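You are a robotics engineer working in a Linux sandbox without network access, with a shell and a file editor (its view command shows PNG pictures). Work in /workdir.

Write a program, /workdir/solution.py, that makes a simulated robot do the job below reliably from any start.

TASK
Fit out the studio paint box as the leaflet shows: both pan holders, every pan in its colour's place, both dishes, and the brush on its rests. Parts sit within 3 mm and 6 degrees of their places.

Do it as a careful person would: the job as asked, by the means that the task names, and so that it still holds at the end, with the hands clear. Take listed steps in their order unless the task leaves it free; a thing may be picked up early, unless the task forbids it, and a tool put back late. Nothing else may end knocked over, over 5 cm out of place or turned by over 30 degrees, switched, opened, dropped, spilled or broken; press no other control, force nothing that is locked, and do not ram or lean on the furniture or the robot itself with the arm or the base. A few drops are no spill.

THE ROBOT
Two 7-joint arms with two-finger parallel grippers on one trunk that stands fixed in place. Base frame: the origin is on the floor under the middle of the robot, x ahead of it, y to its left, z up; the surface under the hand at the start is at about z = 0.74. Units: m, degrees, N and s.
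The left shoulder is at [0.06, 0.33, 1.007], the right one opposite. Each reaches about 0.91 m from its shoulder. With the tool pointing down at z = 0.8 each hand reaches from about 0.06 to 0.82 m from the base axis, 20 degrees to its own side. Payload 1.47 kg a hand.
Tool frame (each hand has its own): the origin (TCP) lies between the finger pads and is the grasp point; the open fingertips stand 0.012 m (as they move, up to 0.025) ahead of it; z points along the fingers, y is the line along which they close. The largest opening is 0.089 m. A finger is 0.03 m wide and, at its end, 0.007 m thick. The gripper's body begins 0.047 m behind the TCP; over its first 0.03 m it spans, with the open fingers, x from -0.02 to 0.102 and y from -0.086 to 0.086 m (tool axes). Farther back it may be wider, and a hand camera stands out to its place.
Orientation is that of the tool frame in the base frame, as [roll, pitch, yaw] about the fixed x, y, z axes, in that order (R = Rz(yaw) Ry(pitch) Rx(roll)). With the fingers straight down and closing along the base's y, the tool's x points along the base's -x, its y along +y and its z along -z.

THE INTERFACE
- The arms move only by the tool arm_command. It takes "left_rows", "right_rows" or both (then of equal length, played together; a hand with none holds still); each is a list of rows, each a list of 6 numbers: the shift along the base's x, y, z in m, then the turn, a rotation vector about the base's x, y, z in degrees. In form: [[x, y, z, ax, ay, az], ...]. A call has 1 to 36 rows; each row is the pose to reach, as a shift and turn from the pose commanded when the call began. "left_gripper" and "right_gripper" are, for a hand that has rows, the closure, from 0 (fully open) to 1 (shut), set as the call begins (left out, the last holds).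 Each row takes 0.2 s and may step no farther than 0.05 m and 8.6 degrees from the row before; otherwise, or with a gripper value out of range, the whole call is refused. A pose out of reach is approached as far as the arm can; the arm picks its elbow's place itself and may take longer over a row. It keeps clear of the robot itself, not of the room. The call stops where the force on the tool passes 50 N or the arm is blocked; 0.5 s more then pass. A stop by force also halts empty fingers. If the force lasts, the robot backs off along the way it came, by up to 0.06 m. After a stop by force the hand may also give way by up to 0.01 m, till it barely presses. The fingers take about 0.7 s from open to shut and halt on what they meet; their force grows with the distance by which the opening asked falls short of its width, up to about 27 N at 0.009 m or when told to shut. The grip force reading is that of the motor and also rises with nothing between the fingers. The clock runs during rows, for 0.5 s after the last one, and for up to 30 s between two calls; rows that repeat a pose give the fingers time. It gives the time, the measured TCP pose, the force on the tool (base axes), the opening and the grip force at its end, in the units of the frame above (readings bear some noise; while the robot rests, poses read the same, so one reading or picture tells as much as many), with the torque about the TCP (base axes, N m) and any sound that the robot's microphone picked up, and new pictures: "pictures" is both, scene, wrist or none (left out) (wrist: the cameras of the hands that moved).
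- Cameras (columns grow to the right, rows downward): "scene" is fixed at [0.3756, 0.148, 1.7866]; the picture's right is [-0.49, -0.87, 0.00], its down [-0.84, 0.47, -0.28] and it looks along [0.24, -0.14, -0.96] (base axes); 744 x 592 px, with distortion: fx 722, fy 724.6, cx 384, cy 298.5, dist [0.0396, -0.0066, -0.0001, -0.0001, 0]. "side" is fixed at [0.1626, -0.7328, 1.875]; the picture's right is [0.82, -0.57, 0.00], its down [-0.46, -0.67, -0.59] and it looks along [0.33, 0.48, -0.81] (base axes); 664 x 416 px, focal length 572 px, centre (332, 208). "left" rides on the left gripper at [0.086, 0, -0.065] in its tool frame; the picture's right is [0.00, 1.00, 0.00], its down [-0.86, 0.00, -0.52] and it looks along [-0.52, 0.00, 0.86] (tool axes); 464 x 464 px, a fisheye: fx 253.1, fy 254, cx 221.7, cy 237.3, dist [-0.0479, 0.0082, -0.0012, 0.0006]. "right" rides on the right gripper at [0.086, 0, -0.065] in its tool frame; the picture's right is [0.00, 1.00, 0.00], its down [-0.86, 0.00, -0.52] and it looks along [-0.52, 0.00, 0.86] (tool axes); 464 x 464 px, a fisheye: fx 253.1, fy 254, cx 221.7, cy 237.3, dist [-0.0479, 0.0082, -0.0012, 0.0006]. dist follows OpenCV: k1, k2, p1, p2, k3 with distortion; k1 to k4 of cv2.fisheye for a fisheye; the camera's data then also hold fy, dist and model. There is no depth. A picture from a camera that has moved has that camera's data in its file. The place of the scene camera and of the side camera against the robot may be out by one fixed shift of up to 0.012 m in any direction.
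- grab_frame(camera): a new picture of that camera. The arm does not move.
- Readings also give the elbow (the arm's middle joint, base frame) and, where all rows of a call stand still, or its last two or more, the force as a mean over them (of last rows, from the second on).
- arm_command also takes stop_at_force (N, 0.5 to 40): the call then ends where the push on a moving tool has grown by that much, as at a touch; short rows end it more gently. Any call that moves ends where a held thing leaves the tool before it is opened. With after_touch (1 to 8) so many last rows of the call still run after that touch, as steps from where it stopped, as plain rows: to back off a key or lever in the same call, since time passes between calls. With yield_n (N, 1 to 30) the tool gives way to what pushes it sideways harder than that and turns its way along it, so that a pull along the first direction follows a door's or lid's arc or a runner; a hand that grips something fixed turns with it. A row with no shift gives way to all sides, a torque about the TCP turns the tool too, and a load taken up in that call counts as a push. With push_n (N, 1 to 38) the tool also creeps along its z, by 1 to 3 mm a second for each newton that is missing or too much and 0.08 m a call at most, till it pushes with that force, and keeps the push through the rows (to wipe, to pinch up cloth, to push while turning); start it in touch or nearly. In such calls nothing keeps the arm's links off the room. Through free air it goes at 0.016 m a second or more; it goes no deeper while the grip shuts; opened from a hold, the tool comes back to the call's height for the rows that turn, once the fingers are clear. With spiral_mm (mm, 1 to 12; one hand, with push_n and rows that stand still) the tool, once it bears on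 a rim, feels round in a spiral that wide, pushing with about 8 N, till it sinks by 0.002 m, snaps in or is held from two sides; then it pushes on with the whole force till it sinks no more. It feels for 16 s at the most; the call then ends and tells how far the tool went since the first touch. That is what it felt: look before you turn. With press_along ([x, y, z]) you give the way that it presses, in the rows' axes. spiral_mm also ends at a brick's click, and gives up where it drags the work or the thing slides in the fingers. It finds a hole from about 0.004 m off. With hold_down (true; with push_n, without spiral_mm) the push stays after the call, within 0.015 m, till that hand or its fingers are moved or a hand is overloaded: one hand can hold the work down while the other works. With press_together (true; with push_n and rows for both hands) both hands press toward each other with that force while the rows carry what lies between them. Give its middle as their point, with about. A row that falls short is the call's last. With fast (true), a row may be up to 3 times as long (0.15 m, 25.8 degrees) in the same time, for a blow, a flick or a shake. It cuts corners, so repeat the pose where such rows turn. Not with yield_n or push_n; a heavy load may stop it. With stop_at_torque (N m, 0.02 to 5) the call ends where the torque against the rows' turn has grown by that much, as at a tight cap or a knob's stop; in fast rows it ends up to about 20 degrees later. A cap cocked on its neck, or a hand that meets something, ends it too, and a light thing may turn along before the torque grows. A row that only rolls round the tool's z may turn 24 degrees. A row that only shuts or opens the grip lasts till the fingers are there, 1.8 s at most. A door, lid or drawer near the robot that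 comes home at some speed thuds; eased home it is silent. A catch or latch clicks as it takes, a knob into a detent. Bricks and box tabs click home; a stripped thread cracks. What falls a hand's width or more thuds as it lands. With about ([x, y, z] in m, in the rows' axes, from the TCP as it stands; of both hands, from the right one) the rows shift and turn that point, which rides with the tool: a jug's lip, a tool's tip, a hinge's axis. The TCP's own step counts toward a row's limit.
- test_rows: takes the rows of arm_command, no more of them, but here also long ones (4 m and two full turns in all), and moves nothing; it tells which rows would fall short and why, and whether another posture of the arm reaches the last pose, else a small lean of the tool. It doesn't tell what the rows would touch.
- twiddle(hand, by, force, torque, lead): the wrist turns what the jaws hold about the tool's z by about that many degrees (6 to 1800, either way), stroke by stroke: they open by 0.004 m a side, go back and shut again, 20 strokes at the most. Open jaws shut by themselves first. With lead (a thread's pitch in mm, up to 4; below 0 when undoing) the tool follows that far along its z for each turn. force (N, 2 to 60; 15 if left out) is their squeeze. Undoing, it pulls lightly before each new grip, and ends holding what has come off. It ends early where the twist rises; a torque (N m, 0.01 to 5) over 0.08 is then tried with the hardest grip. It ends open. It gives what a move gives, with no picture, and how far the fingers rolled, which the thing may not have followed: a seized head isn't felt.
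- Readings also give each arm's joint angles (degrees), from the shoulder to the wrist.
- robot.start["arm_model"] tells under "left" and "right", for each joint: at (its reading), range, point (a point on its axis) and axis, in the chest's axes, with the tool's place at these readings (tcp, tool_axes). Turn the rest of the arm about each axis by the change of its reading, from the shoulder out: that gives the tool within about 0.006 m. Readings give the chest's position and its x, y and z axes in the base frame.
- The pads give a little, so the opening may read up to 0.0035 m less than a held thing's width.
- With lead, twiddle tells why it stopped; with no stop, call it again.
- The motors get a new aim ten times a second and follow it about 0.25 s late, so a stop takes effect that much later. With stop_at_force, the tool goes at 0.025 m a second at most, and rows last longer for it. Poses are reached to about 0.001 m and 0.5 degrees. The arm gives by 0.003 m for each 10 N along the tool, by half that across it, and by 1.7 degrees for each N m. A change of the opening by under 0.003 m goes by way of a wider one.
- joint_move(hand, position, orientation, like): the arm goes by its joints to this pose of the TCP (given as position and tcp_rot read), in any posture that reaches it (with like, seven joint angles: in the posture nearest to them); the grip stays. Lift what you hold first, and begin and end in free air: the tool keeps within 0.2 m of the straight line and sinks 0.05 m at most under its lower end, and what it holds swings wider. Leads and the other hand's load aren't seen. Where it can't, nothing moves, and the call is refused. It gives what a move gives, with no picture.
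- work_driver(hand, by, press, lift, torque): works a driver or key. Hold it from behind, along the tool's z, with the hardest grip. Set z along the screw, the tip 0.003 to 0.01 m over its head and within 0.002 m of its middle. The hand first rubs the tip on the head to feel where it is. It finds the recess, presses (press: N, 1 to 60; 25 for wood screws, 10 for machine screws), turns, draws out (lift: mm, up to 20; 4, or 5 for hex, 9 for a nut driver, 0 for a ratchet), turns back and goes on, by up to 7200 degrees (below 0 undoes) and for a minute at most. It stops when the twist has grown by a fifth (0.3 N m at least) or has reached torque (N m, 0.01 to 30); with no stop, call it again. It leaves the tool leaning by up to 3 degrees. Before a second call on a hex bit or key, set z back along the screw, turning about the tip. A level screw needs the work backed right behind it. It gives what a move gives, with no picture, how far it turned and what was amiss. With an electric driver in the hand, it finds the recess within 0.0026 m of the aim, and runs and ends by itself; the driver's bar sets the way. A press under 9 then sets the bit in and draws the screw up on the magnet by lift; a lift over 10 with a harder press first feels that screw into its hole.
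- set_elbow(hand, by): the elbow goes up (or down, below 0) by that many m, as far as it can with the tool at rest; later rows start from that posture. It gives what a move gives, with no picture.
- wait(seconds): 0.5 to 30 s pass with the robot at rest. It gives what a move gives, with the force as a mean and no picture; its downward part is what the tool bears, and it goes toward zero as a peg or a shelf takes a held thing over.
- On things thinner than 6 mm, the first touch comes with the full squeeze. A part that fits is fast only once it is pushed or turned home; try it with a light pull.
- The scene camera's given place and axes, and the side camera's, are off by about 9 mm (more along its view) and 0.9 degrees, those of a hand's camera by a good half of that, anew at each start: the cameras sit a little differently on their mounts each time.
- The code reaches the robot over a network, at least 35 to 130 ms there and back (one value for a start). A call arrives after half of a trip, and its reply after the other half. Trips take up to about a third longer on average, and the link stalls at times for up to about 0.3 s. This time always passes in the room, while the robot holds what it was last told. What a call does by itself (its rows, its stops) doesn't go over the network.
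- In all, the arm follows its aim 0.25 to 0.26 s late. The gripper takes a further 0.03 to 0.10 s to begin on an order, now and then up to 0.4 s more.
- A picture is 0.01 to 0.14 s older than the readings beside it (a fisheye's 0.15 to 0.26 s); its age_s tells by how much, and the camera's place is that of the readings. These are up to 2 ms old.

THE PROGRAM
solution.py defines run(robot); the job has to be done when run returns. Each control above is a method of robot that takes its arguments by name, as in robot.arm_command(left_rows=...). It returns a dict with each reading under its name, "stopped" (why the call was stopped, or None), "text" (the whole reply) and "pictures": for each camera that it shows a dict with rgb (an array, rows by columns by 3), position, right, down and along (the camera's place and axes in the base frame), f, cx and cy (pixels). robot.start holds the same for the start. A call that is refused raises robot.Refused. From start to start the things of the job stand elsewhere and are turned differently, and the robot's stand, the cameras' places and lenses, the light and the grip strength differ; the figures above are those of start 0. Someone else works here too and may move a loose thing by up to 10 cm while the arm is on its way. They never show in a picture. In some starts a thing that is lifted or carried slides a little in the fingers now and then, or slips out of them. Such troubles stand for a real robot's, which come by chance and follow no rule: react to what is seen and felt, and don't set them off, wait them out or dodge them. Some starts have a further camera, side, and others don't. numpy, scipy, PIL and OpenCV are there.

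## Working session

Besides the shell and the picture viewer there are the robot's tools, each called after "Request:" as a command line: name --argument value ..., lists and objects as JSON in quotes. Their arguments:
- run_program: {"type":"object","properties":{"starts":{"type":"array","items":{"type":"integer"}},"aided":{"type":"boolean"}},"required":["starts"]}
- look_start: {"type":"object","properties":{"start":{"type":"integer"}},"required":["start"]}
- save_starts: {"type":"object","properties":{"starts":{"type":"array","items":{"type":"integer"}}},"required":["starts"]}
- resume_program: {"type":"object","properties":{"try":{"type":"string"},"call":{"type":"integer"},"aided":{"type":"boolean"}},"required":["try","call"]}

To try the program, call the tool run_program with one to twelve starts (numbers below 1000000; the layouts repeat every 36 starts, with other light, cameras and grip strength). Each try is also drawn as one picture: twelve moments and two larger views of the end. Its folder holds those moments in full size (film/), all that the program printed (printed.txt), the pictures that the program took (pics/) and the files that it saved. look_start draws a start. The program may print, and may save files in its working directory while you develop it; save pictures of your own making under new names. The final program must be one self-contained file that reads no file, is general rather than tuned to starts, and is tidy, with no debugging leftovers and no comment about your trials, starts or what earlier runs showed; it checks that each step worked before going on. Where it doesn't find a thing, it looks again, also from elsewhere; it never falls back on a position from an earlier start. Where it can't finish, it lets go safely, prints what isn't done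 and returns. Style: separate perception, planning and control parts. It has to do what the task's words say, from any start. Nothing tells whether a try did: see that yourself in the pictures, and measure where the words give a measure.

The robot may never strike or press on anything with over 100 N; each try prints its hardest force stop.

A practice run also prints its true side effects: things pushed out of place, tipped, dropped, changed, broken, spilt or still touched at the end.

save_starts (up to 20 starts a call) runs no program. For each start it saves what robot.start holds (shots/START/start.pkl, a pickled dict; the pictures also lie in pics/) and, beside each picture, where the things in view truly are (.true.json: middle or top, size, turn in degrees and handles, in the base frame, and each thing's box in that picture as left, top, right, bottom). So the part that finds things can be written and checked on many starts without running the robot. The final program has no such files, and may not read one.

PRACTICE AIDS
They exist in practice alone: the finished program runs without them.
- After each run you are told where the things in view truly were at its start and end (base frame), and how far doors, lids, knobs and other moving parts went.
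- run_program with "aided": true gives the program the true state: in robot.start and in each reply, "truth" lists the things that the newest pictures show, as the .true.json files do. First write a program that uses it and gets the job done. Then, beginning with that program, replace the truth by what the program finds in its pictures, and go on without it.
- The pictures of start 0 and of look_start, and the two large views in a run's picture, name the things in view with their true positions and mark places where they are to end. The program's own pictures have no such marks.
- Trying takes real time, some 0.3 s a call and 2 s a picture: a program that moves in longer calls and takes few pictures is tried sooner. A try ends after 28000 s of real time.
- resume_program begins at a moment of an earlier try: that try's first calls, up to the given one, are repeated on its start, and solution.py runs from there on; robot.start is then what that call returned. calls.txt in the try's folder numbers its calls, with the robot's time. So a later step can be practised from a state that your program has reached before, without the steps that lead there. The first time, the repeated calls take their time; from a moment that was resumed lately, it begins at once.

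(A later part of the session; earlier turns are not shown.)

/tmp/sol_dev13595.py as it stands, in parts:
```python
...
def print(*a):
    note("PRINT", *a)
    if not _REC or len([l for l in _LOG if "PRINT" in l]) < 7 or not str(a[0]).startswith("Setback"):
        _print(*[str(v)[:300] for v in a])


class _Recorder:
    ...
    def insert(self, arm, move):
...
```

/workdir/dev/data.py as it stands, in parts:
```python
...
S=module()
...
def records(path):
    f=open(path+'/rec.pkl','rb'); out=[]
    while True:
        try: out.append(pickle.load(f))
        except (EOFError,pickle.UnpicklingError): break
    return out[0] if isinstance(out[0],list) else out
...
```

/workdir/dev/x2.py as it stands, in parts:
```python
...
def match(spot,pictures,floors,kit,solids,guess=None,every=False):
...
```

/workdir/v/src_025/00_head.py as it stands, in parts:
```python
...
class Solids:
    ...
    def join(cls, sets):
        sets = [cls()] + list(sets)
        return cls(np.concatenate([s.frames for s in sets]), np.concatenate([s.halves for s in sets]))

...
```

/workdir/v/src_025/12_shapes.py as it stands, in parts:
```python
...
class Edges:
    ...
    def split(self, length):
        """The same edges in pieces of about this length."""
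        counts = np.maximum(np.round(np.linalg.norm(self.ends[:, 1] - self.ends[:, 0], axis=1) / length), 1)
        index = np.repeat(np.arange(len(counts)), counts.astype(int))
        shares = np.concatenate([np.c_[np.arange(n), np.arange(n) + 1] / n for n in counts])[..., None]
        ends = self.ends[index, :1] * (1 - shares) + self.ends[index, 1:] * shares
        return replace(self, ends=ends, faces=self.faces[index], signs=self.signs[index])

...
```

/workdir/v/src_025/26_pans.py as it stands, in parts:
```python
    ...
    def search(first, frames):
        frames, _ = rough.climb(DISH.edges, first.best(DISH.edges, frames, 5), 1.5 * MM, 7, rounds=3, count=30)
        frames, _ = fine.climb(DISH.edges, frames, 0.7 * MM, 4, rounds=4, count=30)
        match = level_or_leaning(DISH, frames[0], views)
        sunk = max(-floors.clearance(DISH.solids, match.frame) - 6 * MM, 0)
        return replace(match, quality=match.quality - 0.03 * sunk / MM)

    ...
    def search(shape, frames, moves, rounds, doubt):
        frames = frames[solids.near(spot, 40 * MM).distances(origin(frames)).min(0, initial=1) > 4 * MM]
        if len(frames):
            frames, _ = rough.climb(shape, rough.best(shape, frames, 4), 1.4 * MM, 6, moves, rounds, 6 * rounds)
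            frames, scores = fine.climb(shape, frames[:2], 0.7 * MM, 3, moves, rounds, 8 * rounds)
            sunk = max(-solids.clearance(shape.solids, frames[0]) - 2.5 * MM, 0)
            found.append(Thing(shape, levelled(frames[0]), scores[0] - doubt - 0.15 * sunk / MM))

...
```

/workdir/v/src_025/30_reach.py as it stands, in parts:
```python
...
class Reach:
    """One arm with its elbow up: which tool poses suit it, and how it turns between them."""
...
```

Request:
run_program --starts '[63,64,76,77,102,103,104,105,107]'

```text
start 63: the program ran to its end; ended at 717 s after 255 calls; force stops 0; side effects: none; picture: runs/025_start63/film.png
truly, at the start (base frame, m): studio paint box middle [0.546, -0.013, 0.755], turned 4.0 degrees; full pan holder middle [0.678, 0.262, 0.77], turned -90.0 degrees; yellow full pan middle [0.836, 0.309, 0.745], turned 5.0 degrees; orange full pan middle [0.622, 0.265, 0.754], turned -150.0 degrees; red full pan middle [0.559, 0.264, 0.754], turned 137.0 degrees; pink full pan middle [0.45, 0.147, 0.745], turned -103.0 degrees; purple full pan middle [0.468, 0.364, 0.745], turned -73.0 degrees; blue full pan middle [0.427, 0.444, 0.745], turned -64.0 degrees; green full pan middle [0.601, 0.356, 0.754], turned -60.0 degrees; half pan holder middle [0.74, 0.262, 0.77], turned -90.0 degrees; cream half pan middle [0.721, -0.187, 0.754], turned -53.0 degrees; gold half pan middle [0.462, -0.211, 0.745], turned -119.0 degrees; brown half pan middle [0.39, -0.336, 0.745], turned -66.0 degrees; green half pan middle [0.559, -0.218, 0.754], turned -168.0 degrees; teal half pan middle [0.641, -0.336, 0.754], turned -168.0 degrees; blue half pan middle [0.624, -0.292, 0.754], turned 167.0 degrees
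truly, at the end (base frame, m): studio paint box middle [0.545, -0.013, 0.755], turned 4.0 degrees; full pan holder middle [0.541, 0.043, 0.765], turned 4.0 degrees; yellow full pan middle [0.462, 0.037, 0.763], turned 4.0 degrees; orange full pan middle [0.488, 0.039, 0.763], turned -176.0 degrees; red full pan middle [0.515, 0.04, 0.763], turned -176.0 degrees; pink full pan middle [0.541, 0.043, 0.763], turned 4.0 degrees; purple full pan middle [0.567, 0.044, 0.763], turned 4.0 degrees; blue full pan middle [0.594, 0.046, 0.763], turned 4.0 degrees; green full pan middle [0.62, 0.048, 0.763], turned 4.0 degrees; half pan holder middle [0.545, -0.008, 0.765], turned 4.0 degrees; cream half pan middle [0.465, -0.014, 0.763], turned 4.0 degrees; gold half pan middle [0.487, -0.012, 0.763], turned -176.0 degrees; brown half pan middle [0.511, -0.011, 0.763], turned 4.0 degrees; green half pan middle [0.534, -0.009, 0.763], turned -175.0 degrees; teal half pan middle [0.557, -0.006, 0.763], turned -176.0 degrees; blue half pan middle [0.58, -0.005, 0.763], turned -176.0 degrees
The paint box is fitted out.
calls 256 real 998s cpu 83s

start 64: the program ran to its end; ended at 1005 s after 351 calls; force stops 0; side effects: none; picture: runs/025_start64/film.png
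truly, at the start (base frame, m): studio paint box middle [0.53, -0.034, 0.755], turned 7.0 degrees; full pan holder middle [0.678, 0.262, 0.77], turned -90.0 degrees; yellow full pan middle [0.703, 0.114, 0.745], turned -75.0 degrees; orange full pan middle [0.655, 0.392, 0.745], turned 86.0 degrees; red full pan middle [0.842, 0.267, 0.745], turned -109.0 degrees; pink full pan middle [0.549, 0.281, 0.754], turned 91.0 degrees; purple full pan middle [0.598, 0.166, 0.754], turned 163.0 degrees; blue full pan middle [0.548, 0.435, 0.745], turned -16.0 degrees; green full pan middle [0.615, 0.323, 0.754], turned 74.0 degrees; half pan holder middle [0.74, 0.262, 0.77], turned -90.0 degrees; cream half pan middle [0.584, -0.212, 0.754], turned 137.0 degrees; gold half pan middle [0.699, 0.02, 0.745], turned 86.0 degrees; brown half pan middle [0.434, -0.232, 0.745], turned -23.0 degrees; green half pan middle [0.741, -0.179, 0.754], turned -165.0 degrees; teal half pan middle [0.807, -0.321, 0.745], turned -178.0 degrees; blue half pan middle [0.538, -0.209, 0.754], turned 1.0 degrees
truly, at the end (base frame, m): studio paint box middle [0.529, -0.033, 0.755], turned 7.0 degrees; full pan holder middle [0.523, 0.022, 0.765], turned 7.0 degrees; yellow full pan middle [0.444, 0.013, 0.763], turned 7.0 degrees; orange full pan middle [0.47, 0.016, 0.763], turned 7.0 degrees; red full pan middle [0.496, 0.019, 0.763], turned -173.0 degrees; pink full pan middle [0.523, 0.023, 0.763], turned -173.0 degrees; purple full pan middle [0.55, 0.025, 0.763], turned -173.0 degrees; blue full pan middle [0.575, 0.028, 0.763], turned 7.0 degrees; green full pan middle [0.602, 0.032, 0.763], turned -173.0 degrees; half pan holder middle [0.529, -0.028, 0.765], turned 7.0 degrees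; cream half pan middle [0.449, -0.038, 0.763], turned -173.0 degrees; gold half pan middle [0.472, -0.035, 0.763], turned 7.0 degrees; brown half pan middle [0.495, -0.032, 0.763], turned 7.0 degrees; green half pan middle [0.517, -0.029, 0.763], turned -173.0 degrees; teal half pan middle [0.54, -0.027, 0.763], turned -173.0 degrees; blue half pan middle [0.564, -0.024, 0.763], turned 7.0 degrees
Setback: the fingers do not hold the half pan as they should.
Setback: the half pan is not where it was seen.
The paint box is fitted out.
calls 352 real 1215s cpu 133s

start 76: the program ran to its end; ended at 916 s after 322 calls; force stops 0; side effects: none; picture: runs/025_start76/film.png
truly, at the start (base frame, m): studio paint box middle [0.469, -0.078, 0.755], turned -178.0 degrees; full pan holder middle [0.728, 0.212, 0.77], turned -90.0 degrees; yellow full pan middle [0.731, 0.357, 0.745], turned -88.0 degrees; orange full pan middle [0.69, 0.313, 0.754], turned 160.0 degrees; red full pan middle [0.922, 0.228, 0.745], turned -131.0 degrees; pink full pan middle [0.671, 0.172, 0.754], turned 1.0 degrees; purple full pan middle [0.652, 0.099, 0.754], turned 79.0 degrees; blue full pan middle [0.776, -0.041, 0.745], turned -47.0 degrees; green full pan middle [0.607, 0.372, 0.745], turned -176.0 degrees; half pan holder middle [0.79, 0.212, 0.77], turned -90.0 degrees; cream half pan middle [0.491, -0.245, 0.745], turned 58.0 degrees; gold half pan middle [0.743, -0.185, 0.748], turned -90.0 degrees; brown half pan middle [0.738, -0.14, 0.745], turned 117.0 degrees; green half pan middle [0.446, -0.461, 0.745], turned 22.0 degrees; teal half pan middle [0.79, -0.235, 0.754], turned 33.0 degrees; blue half pan middle [0.666, -0.246, 0.754], turned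 -114.0 degrees
truly, at the end (base frame, m): studio paint box middle [0.469, -0.078, 0.755], turned -178.0 degrees; full pan holder middle [0.471, -0.135, 0.765], turned 2.0 degrees; yellow full pan middle [0.55, -0.133, 0.763], turned 2.0 degrees; orange full pan middle [0.524, -0.133, 0.763], turned -178.0 degrees; red full pan middle [0.497, -0.134, 0.763], turned -179.0 degrees; pink full pan middle [0.471, -0.134, 0.763], turned 2.0 degrees; purple full pan middle [0.445, -0.136, 0.763], turned -178.0 degrees; blue full pan middle [0.418, -0.137, 0.763], turned 1.0 degrees; green full pan middle [0.392, -0.137, 0.763], turned -178.0 degrees; half pan holder middle [0.469, -0.084, 0.765], turned -178.0 degrees; cream half pan middle [0.55, -0.081, 0.763], turned 1.0 degrees; gold half pan middle [0.527, -0.082, 0.763], turned -178.0 degrees; brown half pan middle [0.504, -0.083, 0.763], turned -178.0 degrees; green half pan middle [0.481, -0.084, 0.763], turned 2.0 degrees; teal half pan middle [0.458, -0.084, 0.763], turned 2.0 degrees; blue half pan middle [0.435, -0.085, 0.763], turned -178.0 degrees
The paint box is fitted out.
calls 323 real 1127s cpu 98s

start 77: the program ran to its end; ended at 724 s after 265 calls; force stops 0; side effects: none; picture: runs/025_start77/film.png
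truly, at the start (base frame, m): studio paint box middle [0.53, 0.032, 0.755], turned -7.0 degrees; full pan holder middle [0.678, 0.262, 0.77], turned -90.0 degrees; yellow full pan middle [0.39, 0.3, 0.745], turned -25.0 degrees; orange full pan middle [0.723, 0.096, 0.745], turned -105.0 degrees; red full pan middle [0.837, 0.333, 0.745], turned -1.0 degrees; pink full pan middle [0.562, 0.161, 0.754], turned 146.0 degrees; purple full pan middle [0.41, 0.165, 0.745], turned -169.0 degrees; blue full pan middle [0.634, 0.241, 0.754], turned -103.0 degrees; green full pan middle [0.615, 0.204, 0.754], turned 85.0 degrees; half pan holder middle [0.74, 0.262, 0.77], turned -90.0 degrees; cream half pan middle [0.658, -0.101, 0.745], turned -164.0 degrees; gold half pan middle [0.697, -0.326, 0.754], turned -108.0 degrees; brown half pan middle [0.672, -0.291, 0.754], turned -160.0 degrees; green half pan middle [0.722, -0.415, 0.745], turned 35.0 degrees; teal half pan middle [0.538, -0.237, 0.754], turned 171.0 degrees; blue half pan middle [0.489, -0.21, 0.745], turned 66.0 degrees
truly, at the end (base frame, m): studio paint box middle [0.53, 0.032, 0.755], turned -7.0 degrees; full pan holder middle [0.537, 0.087, 0.765], turned -7.0 degrees; yellow full pan middle [0.459, 0.097, 0.763], turned -7.0 degrees; orange full pan middle [0.485, 0.094, 0.763], turned 173.0 degrees; red full pan middle [0.511, 0.09, 0.763], turned -7.0 degrees; pink full pan middle [0.537, 0.087, 0.763], turned 173.0 degrees; purple full pan middle [0.564, 0.084, 0.763], turned 173.0 degrees; blue full pan middle [0.59, 0.081, 0.763], turned -7.0 degrees; green full pan middle [0.616, 0.077, 0.763], turned 173.0 degrees; half pan holder middle [0.531, 0.037, 0.765], turned -7.0 degrees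; cream half pan middle [0.451, 0.047, 0.763], turned 173.0 degrees; gold half pan middle [0.474, 0.044, 0.763], turned -7.0 degrees; brown half pan middle [0.497, 0.042, 0.763], turned 172.0 degrees; green half pan middle [0.52, 0.038, 0.763], turned -7.0 degrees; teal half pan middle [0.543, 0.035, 0.763], turned 173.0 degrees; blue half pan middle [0.566, 0.033, 0.763], turned -7.0 degrees
The paint box is fitted out.
calls 266 real 995s cpu 80s

start 102: the program ran to its end; ended at 868 s after 309 calls; force stops 0; side effects: none; picture: runs/025_start102/film.png
truly, at the start (base frame, m): studio paint box middle [0.56, 0.045, 0.755], turned -83.0 degrees; full pan holder middle [0.678, 0.312, 0.77], turned -90.0 degrees; yellow full pan middle [0.401, 0.277, 0.745], turned -101.0 degrees; orange full pan middle [0.706, 0.157, 0.745], turned 0.0 degrees; red full pan middle [0.499, 0.469, 0.745], turned 180.0 degrees; pink full pan middle [0.713, 0.45, 0.745], turned -93.0 degrees; purple full pan middle [0.838, 0.361, 0.745], turned -156.0 degrees; blue full pan middle [0.654, 0.472, 0.745], turned -39.0 degrees; green full pan middle [0.395, 0.197, 0.745], turned -76.0 degrees; half pan holder middle [0.74, 0.312, 0.77], turned -90.0 degrees; cream half pan middle [0.366, -0.119, 0.745], turned -180.0 degrees; gold half pan middle [0.751, -0.063, 0.745], turned 105.0 degrees; brown half pan middle [0.397, -0.194, 0.745], turned 65.0 degrees; green half pan middle [0.498, -0.181, 0.745], turned 11.0 degrees; teal half pan middle [0.637, -0.262, 0.754], turned 135.0 degrees; blue half pan middle [0.827, -0.224, 0.745], turned 167.0 degrees
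truly, at the end (base frame, m): studio paint box middle [0.56, 0.045, 0.755], turned -83.0 degrees; full pan holder middle [0.616, 0.052, 0.765], turned -83.0 degrees; yellow full pan middle [0.606, 0.131, 0.763], turned -83.0 degrees; orange full pan middle [0.609, 0.104, 0.763], turned -83.0 degrees; red full pan middle [0.612, 0.078, 0.763], turned 97.0 degrees; pink full pan middle [0.616, 0.052, 0.763], turned 97.0 degrees; purple full pan middle [0.619, 0.026, 0.763], turned 97.0 degrees; blue full pan middle [0.623, 0.0, 0.763], turned -83.0 degrees; green full pan middle [0.626, -0.026, 0.763], turned -83.0 degrees; half pan holder middle [0.565, 0.046, 0.765], turned -83.0 degrees; cream half pan middle [0.555, 0.126, 0.763], turned 97.0 degrees; gold half pan middle [0.558, 0.103, 0.763], turned 97.0 degrees; brown half pan middle [0.56, 0.081, 0.763], turned 97.0 degrees; green half pan middle [0.563, 0.058, 0.763], turned 97.0 degrees; teal half pan middle [0.566, 0.035, 0.763], turned -83.0 degrees; blue half pan middle [0.569, 0.011, 0.763], turned -83.0 degrees
The paint box is fitted out.
calls 310 real 1088s cpu 84s

start 103: the program ran to its end; ended at 1318 s after 485 calls; force stops 0; side effects: none; picture: runs/025_start103/film.png
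truly, at the start (base frame, m): studio paint box middle [0.564, -0.001, 0.755], turned -94.0 degrees; full pan holder middle [0.678, 0.262, 0.77], turned -90.0 degrees; yellow full pan middle [0.733, -0.056, 0.745], turned -126.0 degrees; orange full pan middle [0.442, 0.359, 0.745], turned -141.0 degrees; red full pan middle [0.373, 0.133, 0.745], turned -101.0 degrees; pink full pan middle [0.622, 0.285, 0.754], turned 39.0 degrees; purple full pan middle [0.696, 0.041, 0.745], turned -148.0 degrees; blue full pan middle [0.463, 0.208, 0.745], turned -70.0 degrees; green full pan middle [0.563, 0.339, 0.754], turned 66.0 degrees; half pan holder middle [0.74, 0.262, 0.77], turned -90.0 degrees; cream half pan middle [0.338, -0.159, 0.745], turned 127.0 degrees; gold half pan middle [0.494, -0.381, 0.745], turned -174.0 degrees; brown half pan middle [0.715, -0.397, 0.745], turned -7.0 degrees; green half pan middle [0.564, -0.148, 0.754], turned 93.0 degrees; teal half pan middle [0.451, -0.149, 0.745], turned 98.0 degrees; blue half pan middle [0.594, -0.405, 0.745], turned -6.0 degrees
truly, at the end (base frame, m): studio paint box middle [0.564, -0.001, 0.755], turned -94.0 degrees; full pan holder middle [0.62, -0.006, 0.765], turned -94.0 degrees; yellow full pan middle [0.626, 0.073, 0.763], turned -94.0 degrees; orange full pan middle [0.624, 0.047, 0.763], turned 86.0 degrees; red full pan middle [0.622, 0.02, 0.763], turned -94.0 degrees; pink full pan middle [0.62, -0.006, 0.763], turned -94.0 degrees; purple full pan middle [0.618, -0.032, 0.763], turned 85.0 degrees; blue full pan middle [0.616, -0.058, 0.763], turned -94.0 degrees; green full pan middle [0.614, -0.085, 0.763], turned -94.0 degrees; half pan holder middle [0.569, -0.001, 0.765], turned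 -94.0 degrees; cream half pan middle [0.575, 0.079, 0.763], turned 85.0 degrees; gold half pan middle [0.573, 0.056, 0.763], turned -94.0 degrees; brown half pan middle [0.571, 0.033, 0.763], turned -94.0 degrees; green half pan middle [0.57, 0.01, 0.763], turned -94.0 degrees; teal half pan middle [0.568, -0.013, 0.763], turned -94.0 degrees; blue half pan middle [0.567, -0.036, 0.763], turned 86.0 degrees
Setback: no way was found to fill dish 1.
Setback: no way was found to fill dish 1.
Setback: no way was found to fill dish 1.
Setback: no way was found to fill dish 1.
Not done: dish 1.
calls 486 real 1504s cpu 153s

start 104: the program ran to its end; ended at 830 s after 296 calls; force stops 0; side effects: none; picture: runs/025_start104/film.png
truly, at the start (base frame, m): studio paint box middle [0.566, -0.092, 0.755], turned -90.0 degrees; full pan holder middle [0.678, 0.162, 0.77], turned -90.0 degrees; yellow full pan middle [0.493, 0.268, 0.745], turned -57.0 degrees; orange full pan middle [0.432, 0.223, 0.745], turned -171.0 degrees; red full pan middle [0.475, 0.078, 0.745], turned 85.0 degrees; pink full pan middle [0.712, 0.295, 0.749], turned 84.0 degrees; purple full pan middle [0.725, -0.024, 0.745], turned -46.0 degrees; blue full pan middle [0.378, 0.078, 0.745], turned 81.0 degrees; green full pan middle [0.604, 0.192, 0.754], turned 103.0 degrees; half pan holder middle [0.74, 0.162, 0.77], turned -90.0 degrees; cream half pan middle [0.425, -0.219, 0.745], turned 54.0 degrees; gold half pan middle [0.487, -0.333, 0.745], turned -102.0 degrees; brown half pan middle [0.723, -0.097, 0.745], turned 143.0 degrees; green half pan middle [0.599, -0.355, 0.754], turned 144.0 degrees; teal half pan middle [0.583, -0.486, 0.745], turned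 89.0 degrees; blue half pan middle [0.838, -0.365, 0.745], turned -75.0 degrees
truly, at the end (base frame, m): studio paint box middle [0.567, -0.093, 0.755], turned -90.0 degrees; full pan holder middle [0.623, -0.093, 0.765], turned -90.0 degrees; yellow full pan middle [0.623, -0.014, 0.763], turned -90.0 degrees; orange full pan middle [0.623, -0.04, 0.763], turned 90.0 degrees; red full pan middle [0.623, -0.066, 0.763], turned 90.0 degrees; pink full pan middle [0.623, -0.093, 0.763], turned 90.0 degrees; purple full pan middle [0.623, -0.119, 0.763], turned -90.0 degrees; blue full pan middle [0.623, -0.145, 0.763], turned 90.0 degrees; green full pan middle [0.622, -0.171, 0.763], turned 90.0 degrees; half pan holder middle [0.572, -0.093, 0.765], turned -90.0 degrees; cream half pan middle [0.571, -0.012, 0.763], turned 90.0 degrees; gold half pan middle [0.571, -0.035, 0.763], turned 90.0 degrees; brown half pan middle [0.571, -0.058, 0.763], turned -90.0 degrees; green half pan middle [0.572, -0.081, 0.763], turned -89.0 degrees; teal half pan middle [0.572, -0.104, 0.763], turned 90.0 degrees; blue half pan middle [0.572, -0.127, 0.763], turned -89.0 degrees
The paint box is fitted out.
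calls 297 real 1045s cpu 81s

start 105: the program ran to its end; ended at 950 s after 339 calls; force stops 0; side effects: none; picture: runs/025_start105/film.png
truly, at the start (base frame, m): studio paint box middle [0.464, -0.03, 0.755], turned -174.0 degrees; full pan holder middle [0.68, 0.252, 0.77], turned -91.0 degrees; yellow full pan middle [0.453, 0.104, 0.745], turned -115.0 degrees; orange full pan middle [0.623, 0.247, 0.754], turned 19.0 degrees; red full pan middle [0.431, 0.384, 0.745], turned 45.0 degrees; pink full pan middle [0.397, 0.288, 0.745], turned -175.0 degrees; purple full pan middle [0.524, 0.097, 0.745], turned -70.0 degrees; blue full pan middle [0.513, 0.435, 0.745], turned 104.0 degrees; green full pan middle [0.465, 0.21, 0.745], turned 18.0 degrees; half pan holder middle [0.742, 0.25, 0.77], turned -91.0 degrees; cream half pan middle [0.769, -0.296, 0.748], turned -157.0 degrees; gold half pan middle [0.664, -0.081, 0.745], turned 155.0 degrees; brown half pan middle [0.75, -0.362, 0.754], turned -17.0 degrees; green half pan middle [0.439, -0.219, 0.745], turned -52.0 degrees; teal half pan middle [0.654, -0.036, 0.745], turned -54.0 degrees; blue half pan middle [0.714, -0.098, 0.745], turned -172.0 degrees
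truly, at the end (base frame, m): studio paint box middle [0.465, -0.029, 0.755], turned -175.0 degrees; full pan holder middle [0.471, -0.085, 0.765], turned 5.0 degrees; yellow full pan middle [0.55, -0.078, 0.763], turned 5.0 degrees; orange full pan middle [0.524, -0.081, 0.763], turned 5.0 degrees; red full pan middle [0.497, -0.083, 0.763], turned 5.0 degrees; pink full pan middle [0.471, -0.086, 0.763], turned -175.0 degrees; purple full pan middle [0.445, -0.088, 0.763], turned 5.0 degrees; blue full pan middle [0.418, -0.091, 0.763], turned -175.0 degrees; green full pan middle [0.392, -0.093, 0.763], turned 6.0 degrees; half pan holder middle [0.466, -0.035, 0.765], turned 5.0 degrees; cream half pan middle [0.547, -0.027, 0.763], turned -175.0 degrees; gold half pan middle [0.524, -0.029, 0.763], turned -174.0 degrees; brown half pan middle [0.501, -0.032, 0.763], turned 5.0 degrees; green half pan middle [0.477, -0.034, 0.763], turned 6.0 degrees; teal half pan middle [0.454, -0.036, 0.763], turned 4.0 degrees; blue half pan middle [0.431, -0.038, 0.763], turned -174.0 degrees
Setback: the left hand stopped short (stopped in row 9 (left hand): the held thing left the tool; the commanded pose is now the measured one).
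The paint box is fitted out.
calls 340 real 1196s cpu 116s

start 107: the program ran to its end; ended at 844 s after 304 calls; force stops 0; side effects: none; picture: runs/025_start107/film.png
truly, at the start (base frame, m): studio paint box middle [0.62, -0.014, 0.755], turned -3.0 degrees; full pan holder middle [0.678, 0.262, 0.77], turned -90.0 degrees; yellow full pan middle [0.571, 0.456, 0.745], turned 41.0 degrees; orange full pan middle [0.454, 0.275, 0.745], turned -137.0 degrees; red full pan middle [0.583, 0.205, 0.754], turned 82.0 degrees; pink full pan middle [0.591, 0.369, 0.754], turned -138.0 degrees; purple full pan middle [0.845, 0.282, 0.745], turned -149.0 degrees; blue full pan middle [0.55, 0.159, 0.754], turned -140.0 degrees; green full pan middle [0.376, 0.14, 0.745], turned 95.0 degrees; half pan holder middle [0.74, 0.262, 0.77], turned -90.0 degrees; cream half pan middle [0.684, -0.129, 0.745], turned -85.0 degrees; gold half pan middle [0.58, -0.199, 0.754], turned -55.0 degrees; brown half pan middle [0.43, -0.24, 0.745], turned 71.0 degrees; green half pan middle [0.699, -0.234, 0.754], turned 37.0 degrees; teal half pan middle [0.449, -0.282, 0.745], turned -82.0 degrees; blue half pan middle [0.545, -0.336, 0.754], turned 54.0 degrees
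truly, at the end (base frame, m): studio paint box middle [0.62, -0.014, 0.755], turned -3.0 degrees; full pan holder middle [0.623, 0.042, 0.765], turned -3.0 degrees; yellow full pan middle [0.545, 0.047, 0.763], turned -3.0 degrees; orange full pan middle [0.571, 0.045, 0.763], turned 177.0 degrees; red full pan middle [0.597, 0.043, 0.763], turned 177.0 degrees; pink full pan middle [0.624, 0.042, 0.763], turned 177.0 degrees; purple full pan middle [0.65, 0.04, 0.763], turned 177.0 degrees; blue full pan middle [0.676, 0.039, 0.763], turned 177.0 degrees; green full pan middle [0.702, 0.037, 0.763], turned 177.0 degrees; half pan holder middle [0.62, -0.009, 0.765], turned -3.0 degrees; cream half pan middle [0.539, -0.005, 0.763], turned 177.0 degrees; gold half pan middle [0.563, -0.006, 0.763], turned -3.0 degrees; brown half pan middle [0.585, -0.007, 0.763], turned -3.0 degrees; green half pan middle [0.608, -0.008, 0.763], turned -3.0 degrees; teal half pan middle [0.632, -0.01, 0.763], turned -3.0 degrees; blue half pan middle [0.655, -0.011, 0.763], turned -3.0 degrees
Setback: the right hand stopped short (stopped in row 19 (right hand): the held thing left the tool; the commanded pose is now the measured one).
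The paint box is fitted out.
calls 305 real 1110s cpu 119s
```

```bash
cd /workdir; (python dev/snap.py 025_start103 v/src_025 > /tmp/s1.txt 2>&1 &) ; grep -n -i "dish\|PRINT\|missing" runs/025_start103/log.txt | cut -c1-190 | tail -60
```

```text
44:   dish 2 <dish 551.3,-221.6,759.8 y-6 l0 q0.72>
45:   dish 1 <dish 860.9,-298.4,751.1 y-12 l0 q0.67>
66:   missing [] clutter 166
121:   dish 1 <dish 860.8,-298.1,751.3 y1 l0 q0.67>
122:   dish 2 <dish 551.3,-221.8,759.7 y-12 l0 q0.66>
145:   missing [] clutter 168
281:247 again <dish 860.8,-298.1,751.3 y1 l0 q0.67> <dish 854.0,-288.9,759.6 y-5 l0 q0.04>
282:250 again <dish 551.3,-221.8,759.7 y-12 l0 q0.66> <dish 551.2,-221.8,759.4 y-4 l0 q0.75>
283:250 carry right <dish 551.2,-221.8,759.4 y-4 l0 q0.75> -> dish 2 w54/68 lean0 cost0.11 tip[-0. -0. -1.]
284:253 track dish [0.1 -0.5 0.0|0.0 0.0 -0.7] 0.65
289:260 confirm dish 2 True 1 [0.5 0.9 0.0|0.0 0.0 0.1] 0.90
298:271 PRINT Setback: no way was found to fill dish 1.
332:319 confirm dish 2 True 5 [0.7 0.7 0.0|0.0 0.0 -0.8] 0.83
335:   dish 1 <dish 917.3,-251.5,750.7 y-9 l0 q0.51>
343:   missing [] clutter 159
344:321 again <dish 917.3,-251.5,750.7 y-9 l0 q0.51> <dish 918.0,-252.3,751.9 y-12 l0 q0.81>
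345:321 PRINT Setback: no way was found to fill dish 1.
379:369 confirm dish 2 True 5 [0.5 0.7 0.0|0.0 0.0 -1.0] 0.84
382:   dish 1 <dish 917.3,-251.6,751.1 y-14 l0 q0.50>
390:   missing [] clutter 157
391:371 again <dish 917.3,-251.6,751.1 y-14 l0 q0.50> <dish 917.5,-252.0,751.0 y-2 l0 q0.81>
392:371 PRINT Setback: no way was found to fill dish 1.
426:420 confirm dish 2 True 5 [0.5 0.7 0.0|0.0 0.0 -1.1] 0.84
429:   dish 1 <dish 917.3,-251.5,751.0 y-1 l0 q0.50>
437:   missing [] clutter 156
438:422 again <dish 917.3,-251.5,751.0 y-1 l0 q0.50> <dish 918.0,-252.4,752.1 y0 l0 q0.82>
439:422 PRINT Setback: no way was found to fill dish 1.
473:471 confirm dish 2 True 5 [0.5 0.7 0.0|0.0 0.0 -1.0] 0.89
476:   dish 1 <dish 917.4,-251.5,751.1 y-9 l0 q0.49>
484:   missing [] clutter 159
535:484 proud dish 0.29 0.03 [0.1 -0.1 -0.1|-0.8 -0.6 -0.5]
536:484 confirm dish 2 True 5 [0.2 0.7 0.0|0.0 0.0 -1.2] 0.84
539:485 PRINT Not done: dish 1.
```

View /workdir/runs/025_start103/film.png

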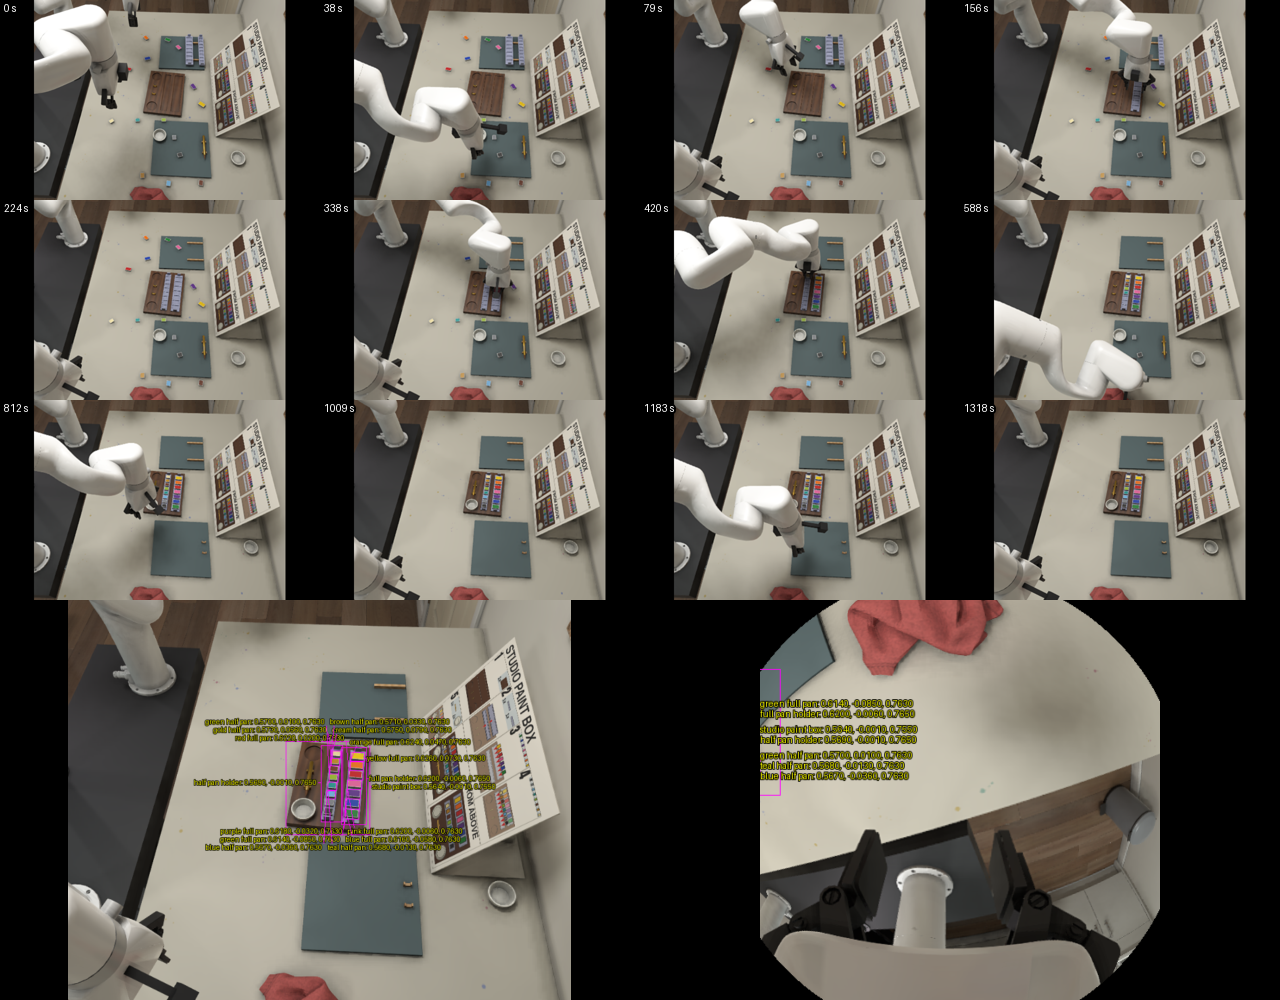

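```bash
cd /workdir && sed -n 60,140p src/12_shapes.py; python - <<'E'
import sys; sys.path.insert(0,'dev')
from data import *
st=records('/workdir/runs/025_start103')[0][2]
for h in S.SIDES:
    r=S.Reach(st['arm_model'][h],np.array(st['chest position'])); print(h,r.shoulder,r.upper,r.fore,r.length,r.offset,np.degrees(r.skew)); print(np.round(st['arm_model'][h]['range']))
E
grep -h "again <\|not where" runs/02[2-5]_*/log.txt | grep -c "not where"
```

```text
def rectangle(length, width, x=0.0, y=0.0):
    return np.array([[-1, -1], [1, -1], [1, 1], [-1, 1]]) * [length / 2, width / 2] + [x, y]


def circle(radius, x=0.0, y=0.0, count=20):
    angles = np.arange(count) * 2 * np.pi / count
    return np.c_[np.cos(angles), np.sin(angles)] * radius * (1 + 3.3 / count ** 2) + [x, y]


@dataclass(eq=False)
class Shape:
    """What is known of a kind of thing.

    `size` is that of its main body, centred on its origin. It looks the same after a turn by `period`.
    """
    name: str
    size: np.ndarray
    edges: Edges
    solids: Solids
    period: float = 180.0

    def __post_init__(self):
        self.size = np.array(self.size) * MM


@functools.cache
def pan_outlines(shape):
    """The corners of a pan's faces toward +x, +y and +z, and of the paint in the last."""
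    half, outlines = shape.size / 2, []
    for axis, inset in ((0, 0), (1, 0), (2, 0), (2, PAN_RIM)):
        others = [(axis + 1) % 3, (axis + 2) % 3]
        outlines.append(np.full((4, 3), half[axis], np.float32))
        outlines[-1][:, others] = rectangle(*2 * (half[others] - inset))
    return np.array(outlines)


def pan_shape(name, width, length):
    paint = Edges.outline(rectangle(width - 2 * PAN_RIM / MM, length - 2 * PAN_RIM / MM), 5.05, sign=-1)
    return Shape(name, (width, length, 10), paint,
                 Solids.spanning((-width / 2, width / 2, -length / 2, length / 2, -5, 5)))


def pocket_places(count):
    return (np.arange(count) - (count - 1) / 2) * 186 / count


def holder_shape(name, pan, count):
    pocket, width = pan.size[:2] / MM + 1.6, pan.size[1] / MM + 8
    edges = Edges.join(Edges.outline(rectangle(200, width), 4, sign=1),
                       *[Edges.outline(rectangle(*pocket, x), 4, sign=1, hole=True) for x in pocket_places(count)])
    solids = Solids.spanning((-100, 100, -width / 2, width / 2, -4, 4),
                             (-100, -97, -8, 8, 4, 18), (97, 100, -8, 8, 4, 18))
    return Shape(name, (200, width, 8), edges.split(25 * MM), solids)


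def dish_shape():
    edges = Edges.join(Edges.outline(circle(27), 9.5, sign=1), Edges.outline(circle(23.5), 10.5, sign=1, hole=True))
    bands = Solids.join([Solids.spanning((-27, 27, -7.3, 7.3, 2, 11), (-22, 22, -6, 6, -11, 2)).at(spin(2, angle))
                         for angle in range(0, 180, 30)])
    return Shape("dish", (54, 54, 22), edges, bands, period=1.0)


def brush_shape():
    """Its outline, and the rims of the handle's end and of the ferrule where they show against something else."""
    lengths, radii = np.array([-47.5, -15, 27, 35, 39.5, 50.5]), np.array([4.4, 4.9, 4.9, 3.2, 3.5, 0.4])
    sides = Edges.outline(np.r_[np.c_[lengths, -radii], np.c_[lengths, radii][::-1]], 0, sign=1)
    rims = [Edges(np.array([[[x, y, z], [x, -y, z]]]) * MM, unit([[normal, normal]]), np.ones(1)) for x, y, z, normal
            in ((-48.5, 2.5, 3.6, (1, 0, 0.4)), (-48.5, 2.5, -3.6, (-1, 0, 0)), (35, -2, 2.8, (0, 0, 1)))]
    edges = Edges.join(Edges(sides.ends[:-1], sides.faces[:-1], sides.signs[:-1]), *rims)
    edges = replace(edges, channels=np.array([[1], [0], [-1]], np.float32), turned=True).split(10 * MM)
    return Shape("brush", (96, 10, 10), edges, Solids.spanning((-49, 51, -5, 5, -5, 5)), period=360.0)


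def rest_solids(y=0.0, z=0.0):
    """The two forks that bear the brush, standing at this height."""
    forks = [(x - 3, x + 3, y0, y1, z, z + height) for x in (-22, 22)
             for y0, y1, height in ((y - 8.5, y + 8.5, 6), (y - 8.5, y - 5.5, 12), (y + 5.5, y + 8.5, 12))]
    return Solids.spanning(*forks)


def box_shape():
left [0.0601 0.33   1.0069] 0.297708548751963 0.35117132570869164 0.24679332999999992 0.07600751855297332 12.742794285671527
[[-175.  175.]
 [-116.  118.]
 [-175.  175.]
 [  -3.  181.]
 [-175.  175.]
 [ -95.  178.]
 [-175.  175.]]
right [ 0.0601 -0.33    1.0069] 0.29765594232267556 0.351118185231127 0.2467362999999999 0.07597791161404457 12.738790150056063
[[-175.  175.]
 [-116.  118.]
 [-175.  175.]
 [  -3.  181.]
 [-175.  175.]
 [ -95.  178.]
 [-175.  175.]]
7
```

```bash
cd /workdir && cat > dev/t68.py <<'E'
# all parts that were found elsewhere between two surveys without having been carried
import glob,re,numpy as np
for f in sorted(glob.glob('/workdir/runs/01[5-9]_*/log.txt')+glob.glob('/workdir/runs/02[2-5]_*/log.txt')):
    L=open(f).read().split('\n'); last=None; lf=None; want=None
    for i,l in enumerate(L):
        m=re.search(r'<leaflet ([-\d.]+),([-\d.]+)',l)
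        if m: lf=np.array([float(m[1]),float(m[2])])
        m=re.search(r'carry \w+ <([a-z ]+) ([-\d.]+),([-\d.]+).*-> (.*?) w\d',l)
        if m: last=(m[1],np.array([float(m[2]),float(m[3])]),m[4])
        if 'not where it was seen' in l and last: want=last
        m=re.match(r'   ([a-z \d]+?) <([a-z ]+) ([-\d.]+),([-\d.]+)',l)
        if m and want and m[2]==want[0]:
            p=np.array([float(m[3]),float(m[4])]); d=np.linalg.norm(p-want[1])
            if m[1]==want[2] or want[2].startswith('aside') and 30<d<105:
                print(f.split('/')[-2],want[0],want[1],'->',p,'d%.0f'%d,'dir%.0f'%np.degrees(np.arctan2(*(p-want[1])[::-1]))); want=None
E
python dev/t68.py | cut -c1-140
```

```text
015_start0 half pan [399.3 -11.9] -> [376.2  59.8] d75 dir108
015_start26 half pan [ 568.8 -462.7] -> [ 618.9 -470.4] d51 dir-9
015_start26 half pan [ 568.9 -462.9] -> [ 618.8 -470.3] d50 dir-8
015_start26 half pan [ 568.7 -462.8] -> [ 618.8 -470.2] d51 dir-8
015_start26 half pan [ 569.  -462.4] -> [ 618.6 -470.3] d50 dir-9
017_start10 full pan [525.3 286.7] -> [594.5 357.8] d99 dir46
017_start34 full pan [370.2  -1.4] -> [427.7  28.4] d65 dir27
017_start7 full pan [728.8 437.8] -> [785.9 515.4] d96 dir54
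018_start18 half pan [ 718.  -327.5] -> [ 680.9 -237.9] d97 dir112
018_start23 full pan [640.7 115.1] -> [672.1 203.3] d94 dir70
019_start67 half pan [ 450.4 -149.5] -> [377.8 -95.4] d91 dir143
019_start71 full pan [454.6 275.3] -> [491.7 357.7] d90 dir66
022_start42 half pan [704.1  85.6] -> [683.9  35.6] d54 dir-112
022_start45 full pan [520.9 128.8] -> [460.4 161.3] d69 dir152
022_start48 full pan [560.8 266.2] -> [568.3 351.3] d85 dir85
023_start57 full pan [705.3 138.8] -> [745.1  86.9] d65 dir-53
023_start59 dish [ 674.1 -437.8] -> [ 597.6 -404.5] d83 dir156
```

```bash
cd /workdir && cat > dev/t69.py <<'E'
# per layout: the leaflet and the parts near it at the start -> v/far.pkl
import glob,re,numpy as np,pickle
D={}
for f in sorted(glob.glob('/workdir/runs/01[5-9]_*/log.txt')+glob.glob('/workdir/runs/02[2-5]_*/log.txt')):
    n=int(f.split('start')[1].split('/')[0])%36; parts=[]; mats=[]; lf=None
    for l in open(f):
        m=re.match(r'   ([a-z \d-]+?) <([a-z ]+) ([-\d.]+),([-\d.]+),([-\d.]+) y(-?\d+) l(\d+)',l)
        if m:
            v=(m[2],*map(float,m.groups()[2:]))
            if m[2]=='leaflet': lf=v; break
            if m[2]=='mat': mats.append(v)
            elif m[1]!='-': parts.append(v)
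    if lf: D[n]=(lf,mats,parts)
pickle.dump(D,open('/workdir/v/far.pkl','wb'))
for n,(lf,mats,parts) in sorted(D.items()):
    print(n,'leaflet %.0f %.0f %.0f'%(lf[1],lf[2],lf[4]),'; '.join('%s %.0f,%.0f'%p[:3] for p in parts if p[1]>lf[1]+20))
E
python dev/t69.py | cut -c1-140
```

```text
0 leaflet 830 -50 -90 full pan 867,236
1 leaflet 780 51 -90 dish 853,-281
2 leaflet 782 -104 -90 dish 822,-400
3 leaflet 780 -1 -90 half pan 835,-310
4 leaflet 830 -50 -90 full pan 922,227
5 leaflet 782 -9 -90 dish 852,-271; full pan 838,333
6 leaflet 780 0 -90 full pan 831,334
7 leaflet 830 50 -90 
8 leaflet 780 100 -90 
9 leaflet 780 -50 -90 full pan 836,225
10 leaflet 780 -100 -90 full pan 817,190; half pan 804,-422
11 leaflet 820 -63 -90 full pan 873,237
12 leaflet 780 0 -90 half pan 802,-329
13 leaflet 829 -30 -89 full pan 864,304
14 leaflet 830 -50 -90 full pan 860,216
15 leaflet 780 -50 -90 full pan 869,240; half pan 819,-345
16 leaflet 830 -100 -90 dish 869,-383
17 leaflet 779 -2 -90 
18 leaflet 823 28 -91 
19 leaflet 779 95 -91 full pan 802,431
20 leaflet 778 63 -89 half pan 856,-208; half pan 808,-249
21 leaflet 780 -0 -90 dish 822,-330; full pan 812,271; half pan 845,-260; full pan 860,246
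22 leaflet 780 -0 -90 full pan 824,318
23 leaflet 780 -100 -90 dish 856,-378
24 leaflet 774 -158 -89 
25 leaflet 780 -0 -90 
26 leaflet 780 -50 -90 dish 876,-382; full pan 867,222; half pan 846,-302
27 leaflet 780 -0 -90 full pan 836,309
28 leaflet 780 0 -90 half pan 807,-321; full pan 843,267
29 leaflet 780 -50 -90 half pan 850,-360
30 leaflet 780 50 -90 half pan 828,-224; full pan 839,361
31 leaflet 780 -0 -90 dish 861,-298
32 leaflet 775 -63 -90 half pan 838,-365
33 leaflet 780 0 -90 
34 leaflet 828 -81 -90 
35 leaflet 780 0 -90 half pan 879,-259; full pan 845,282
```

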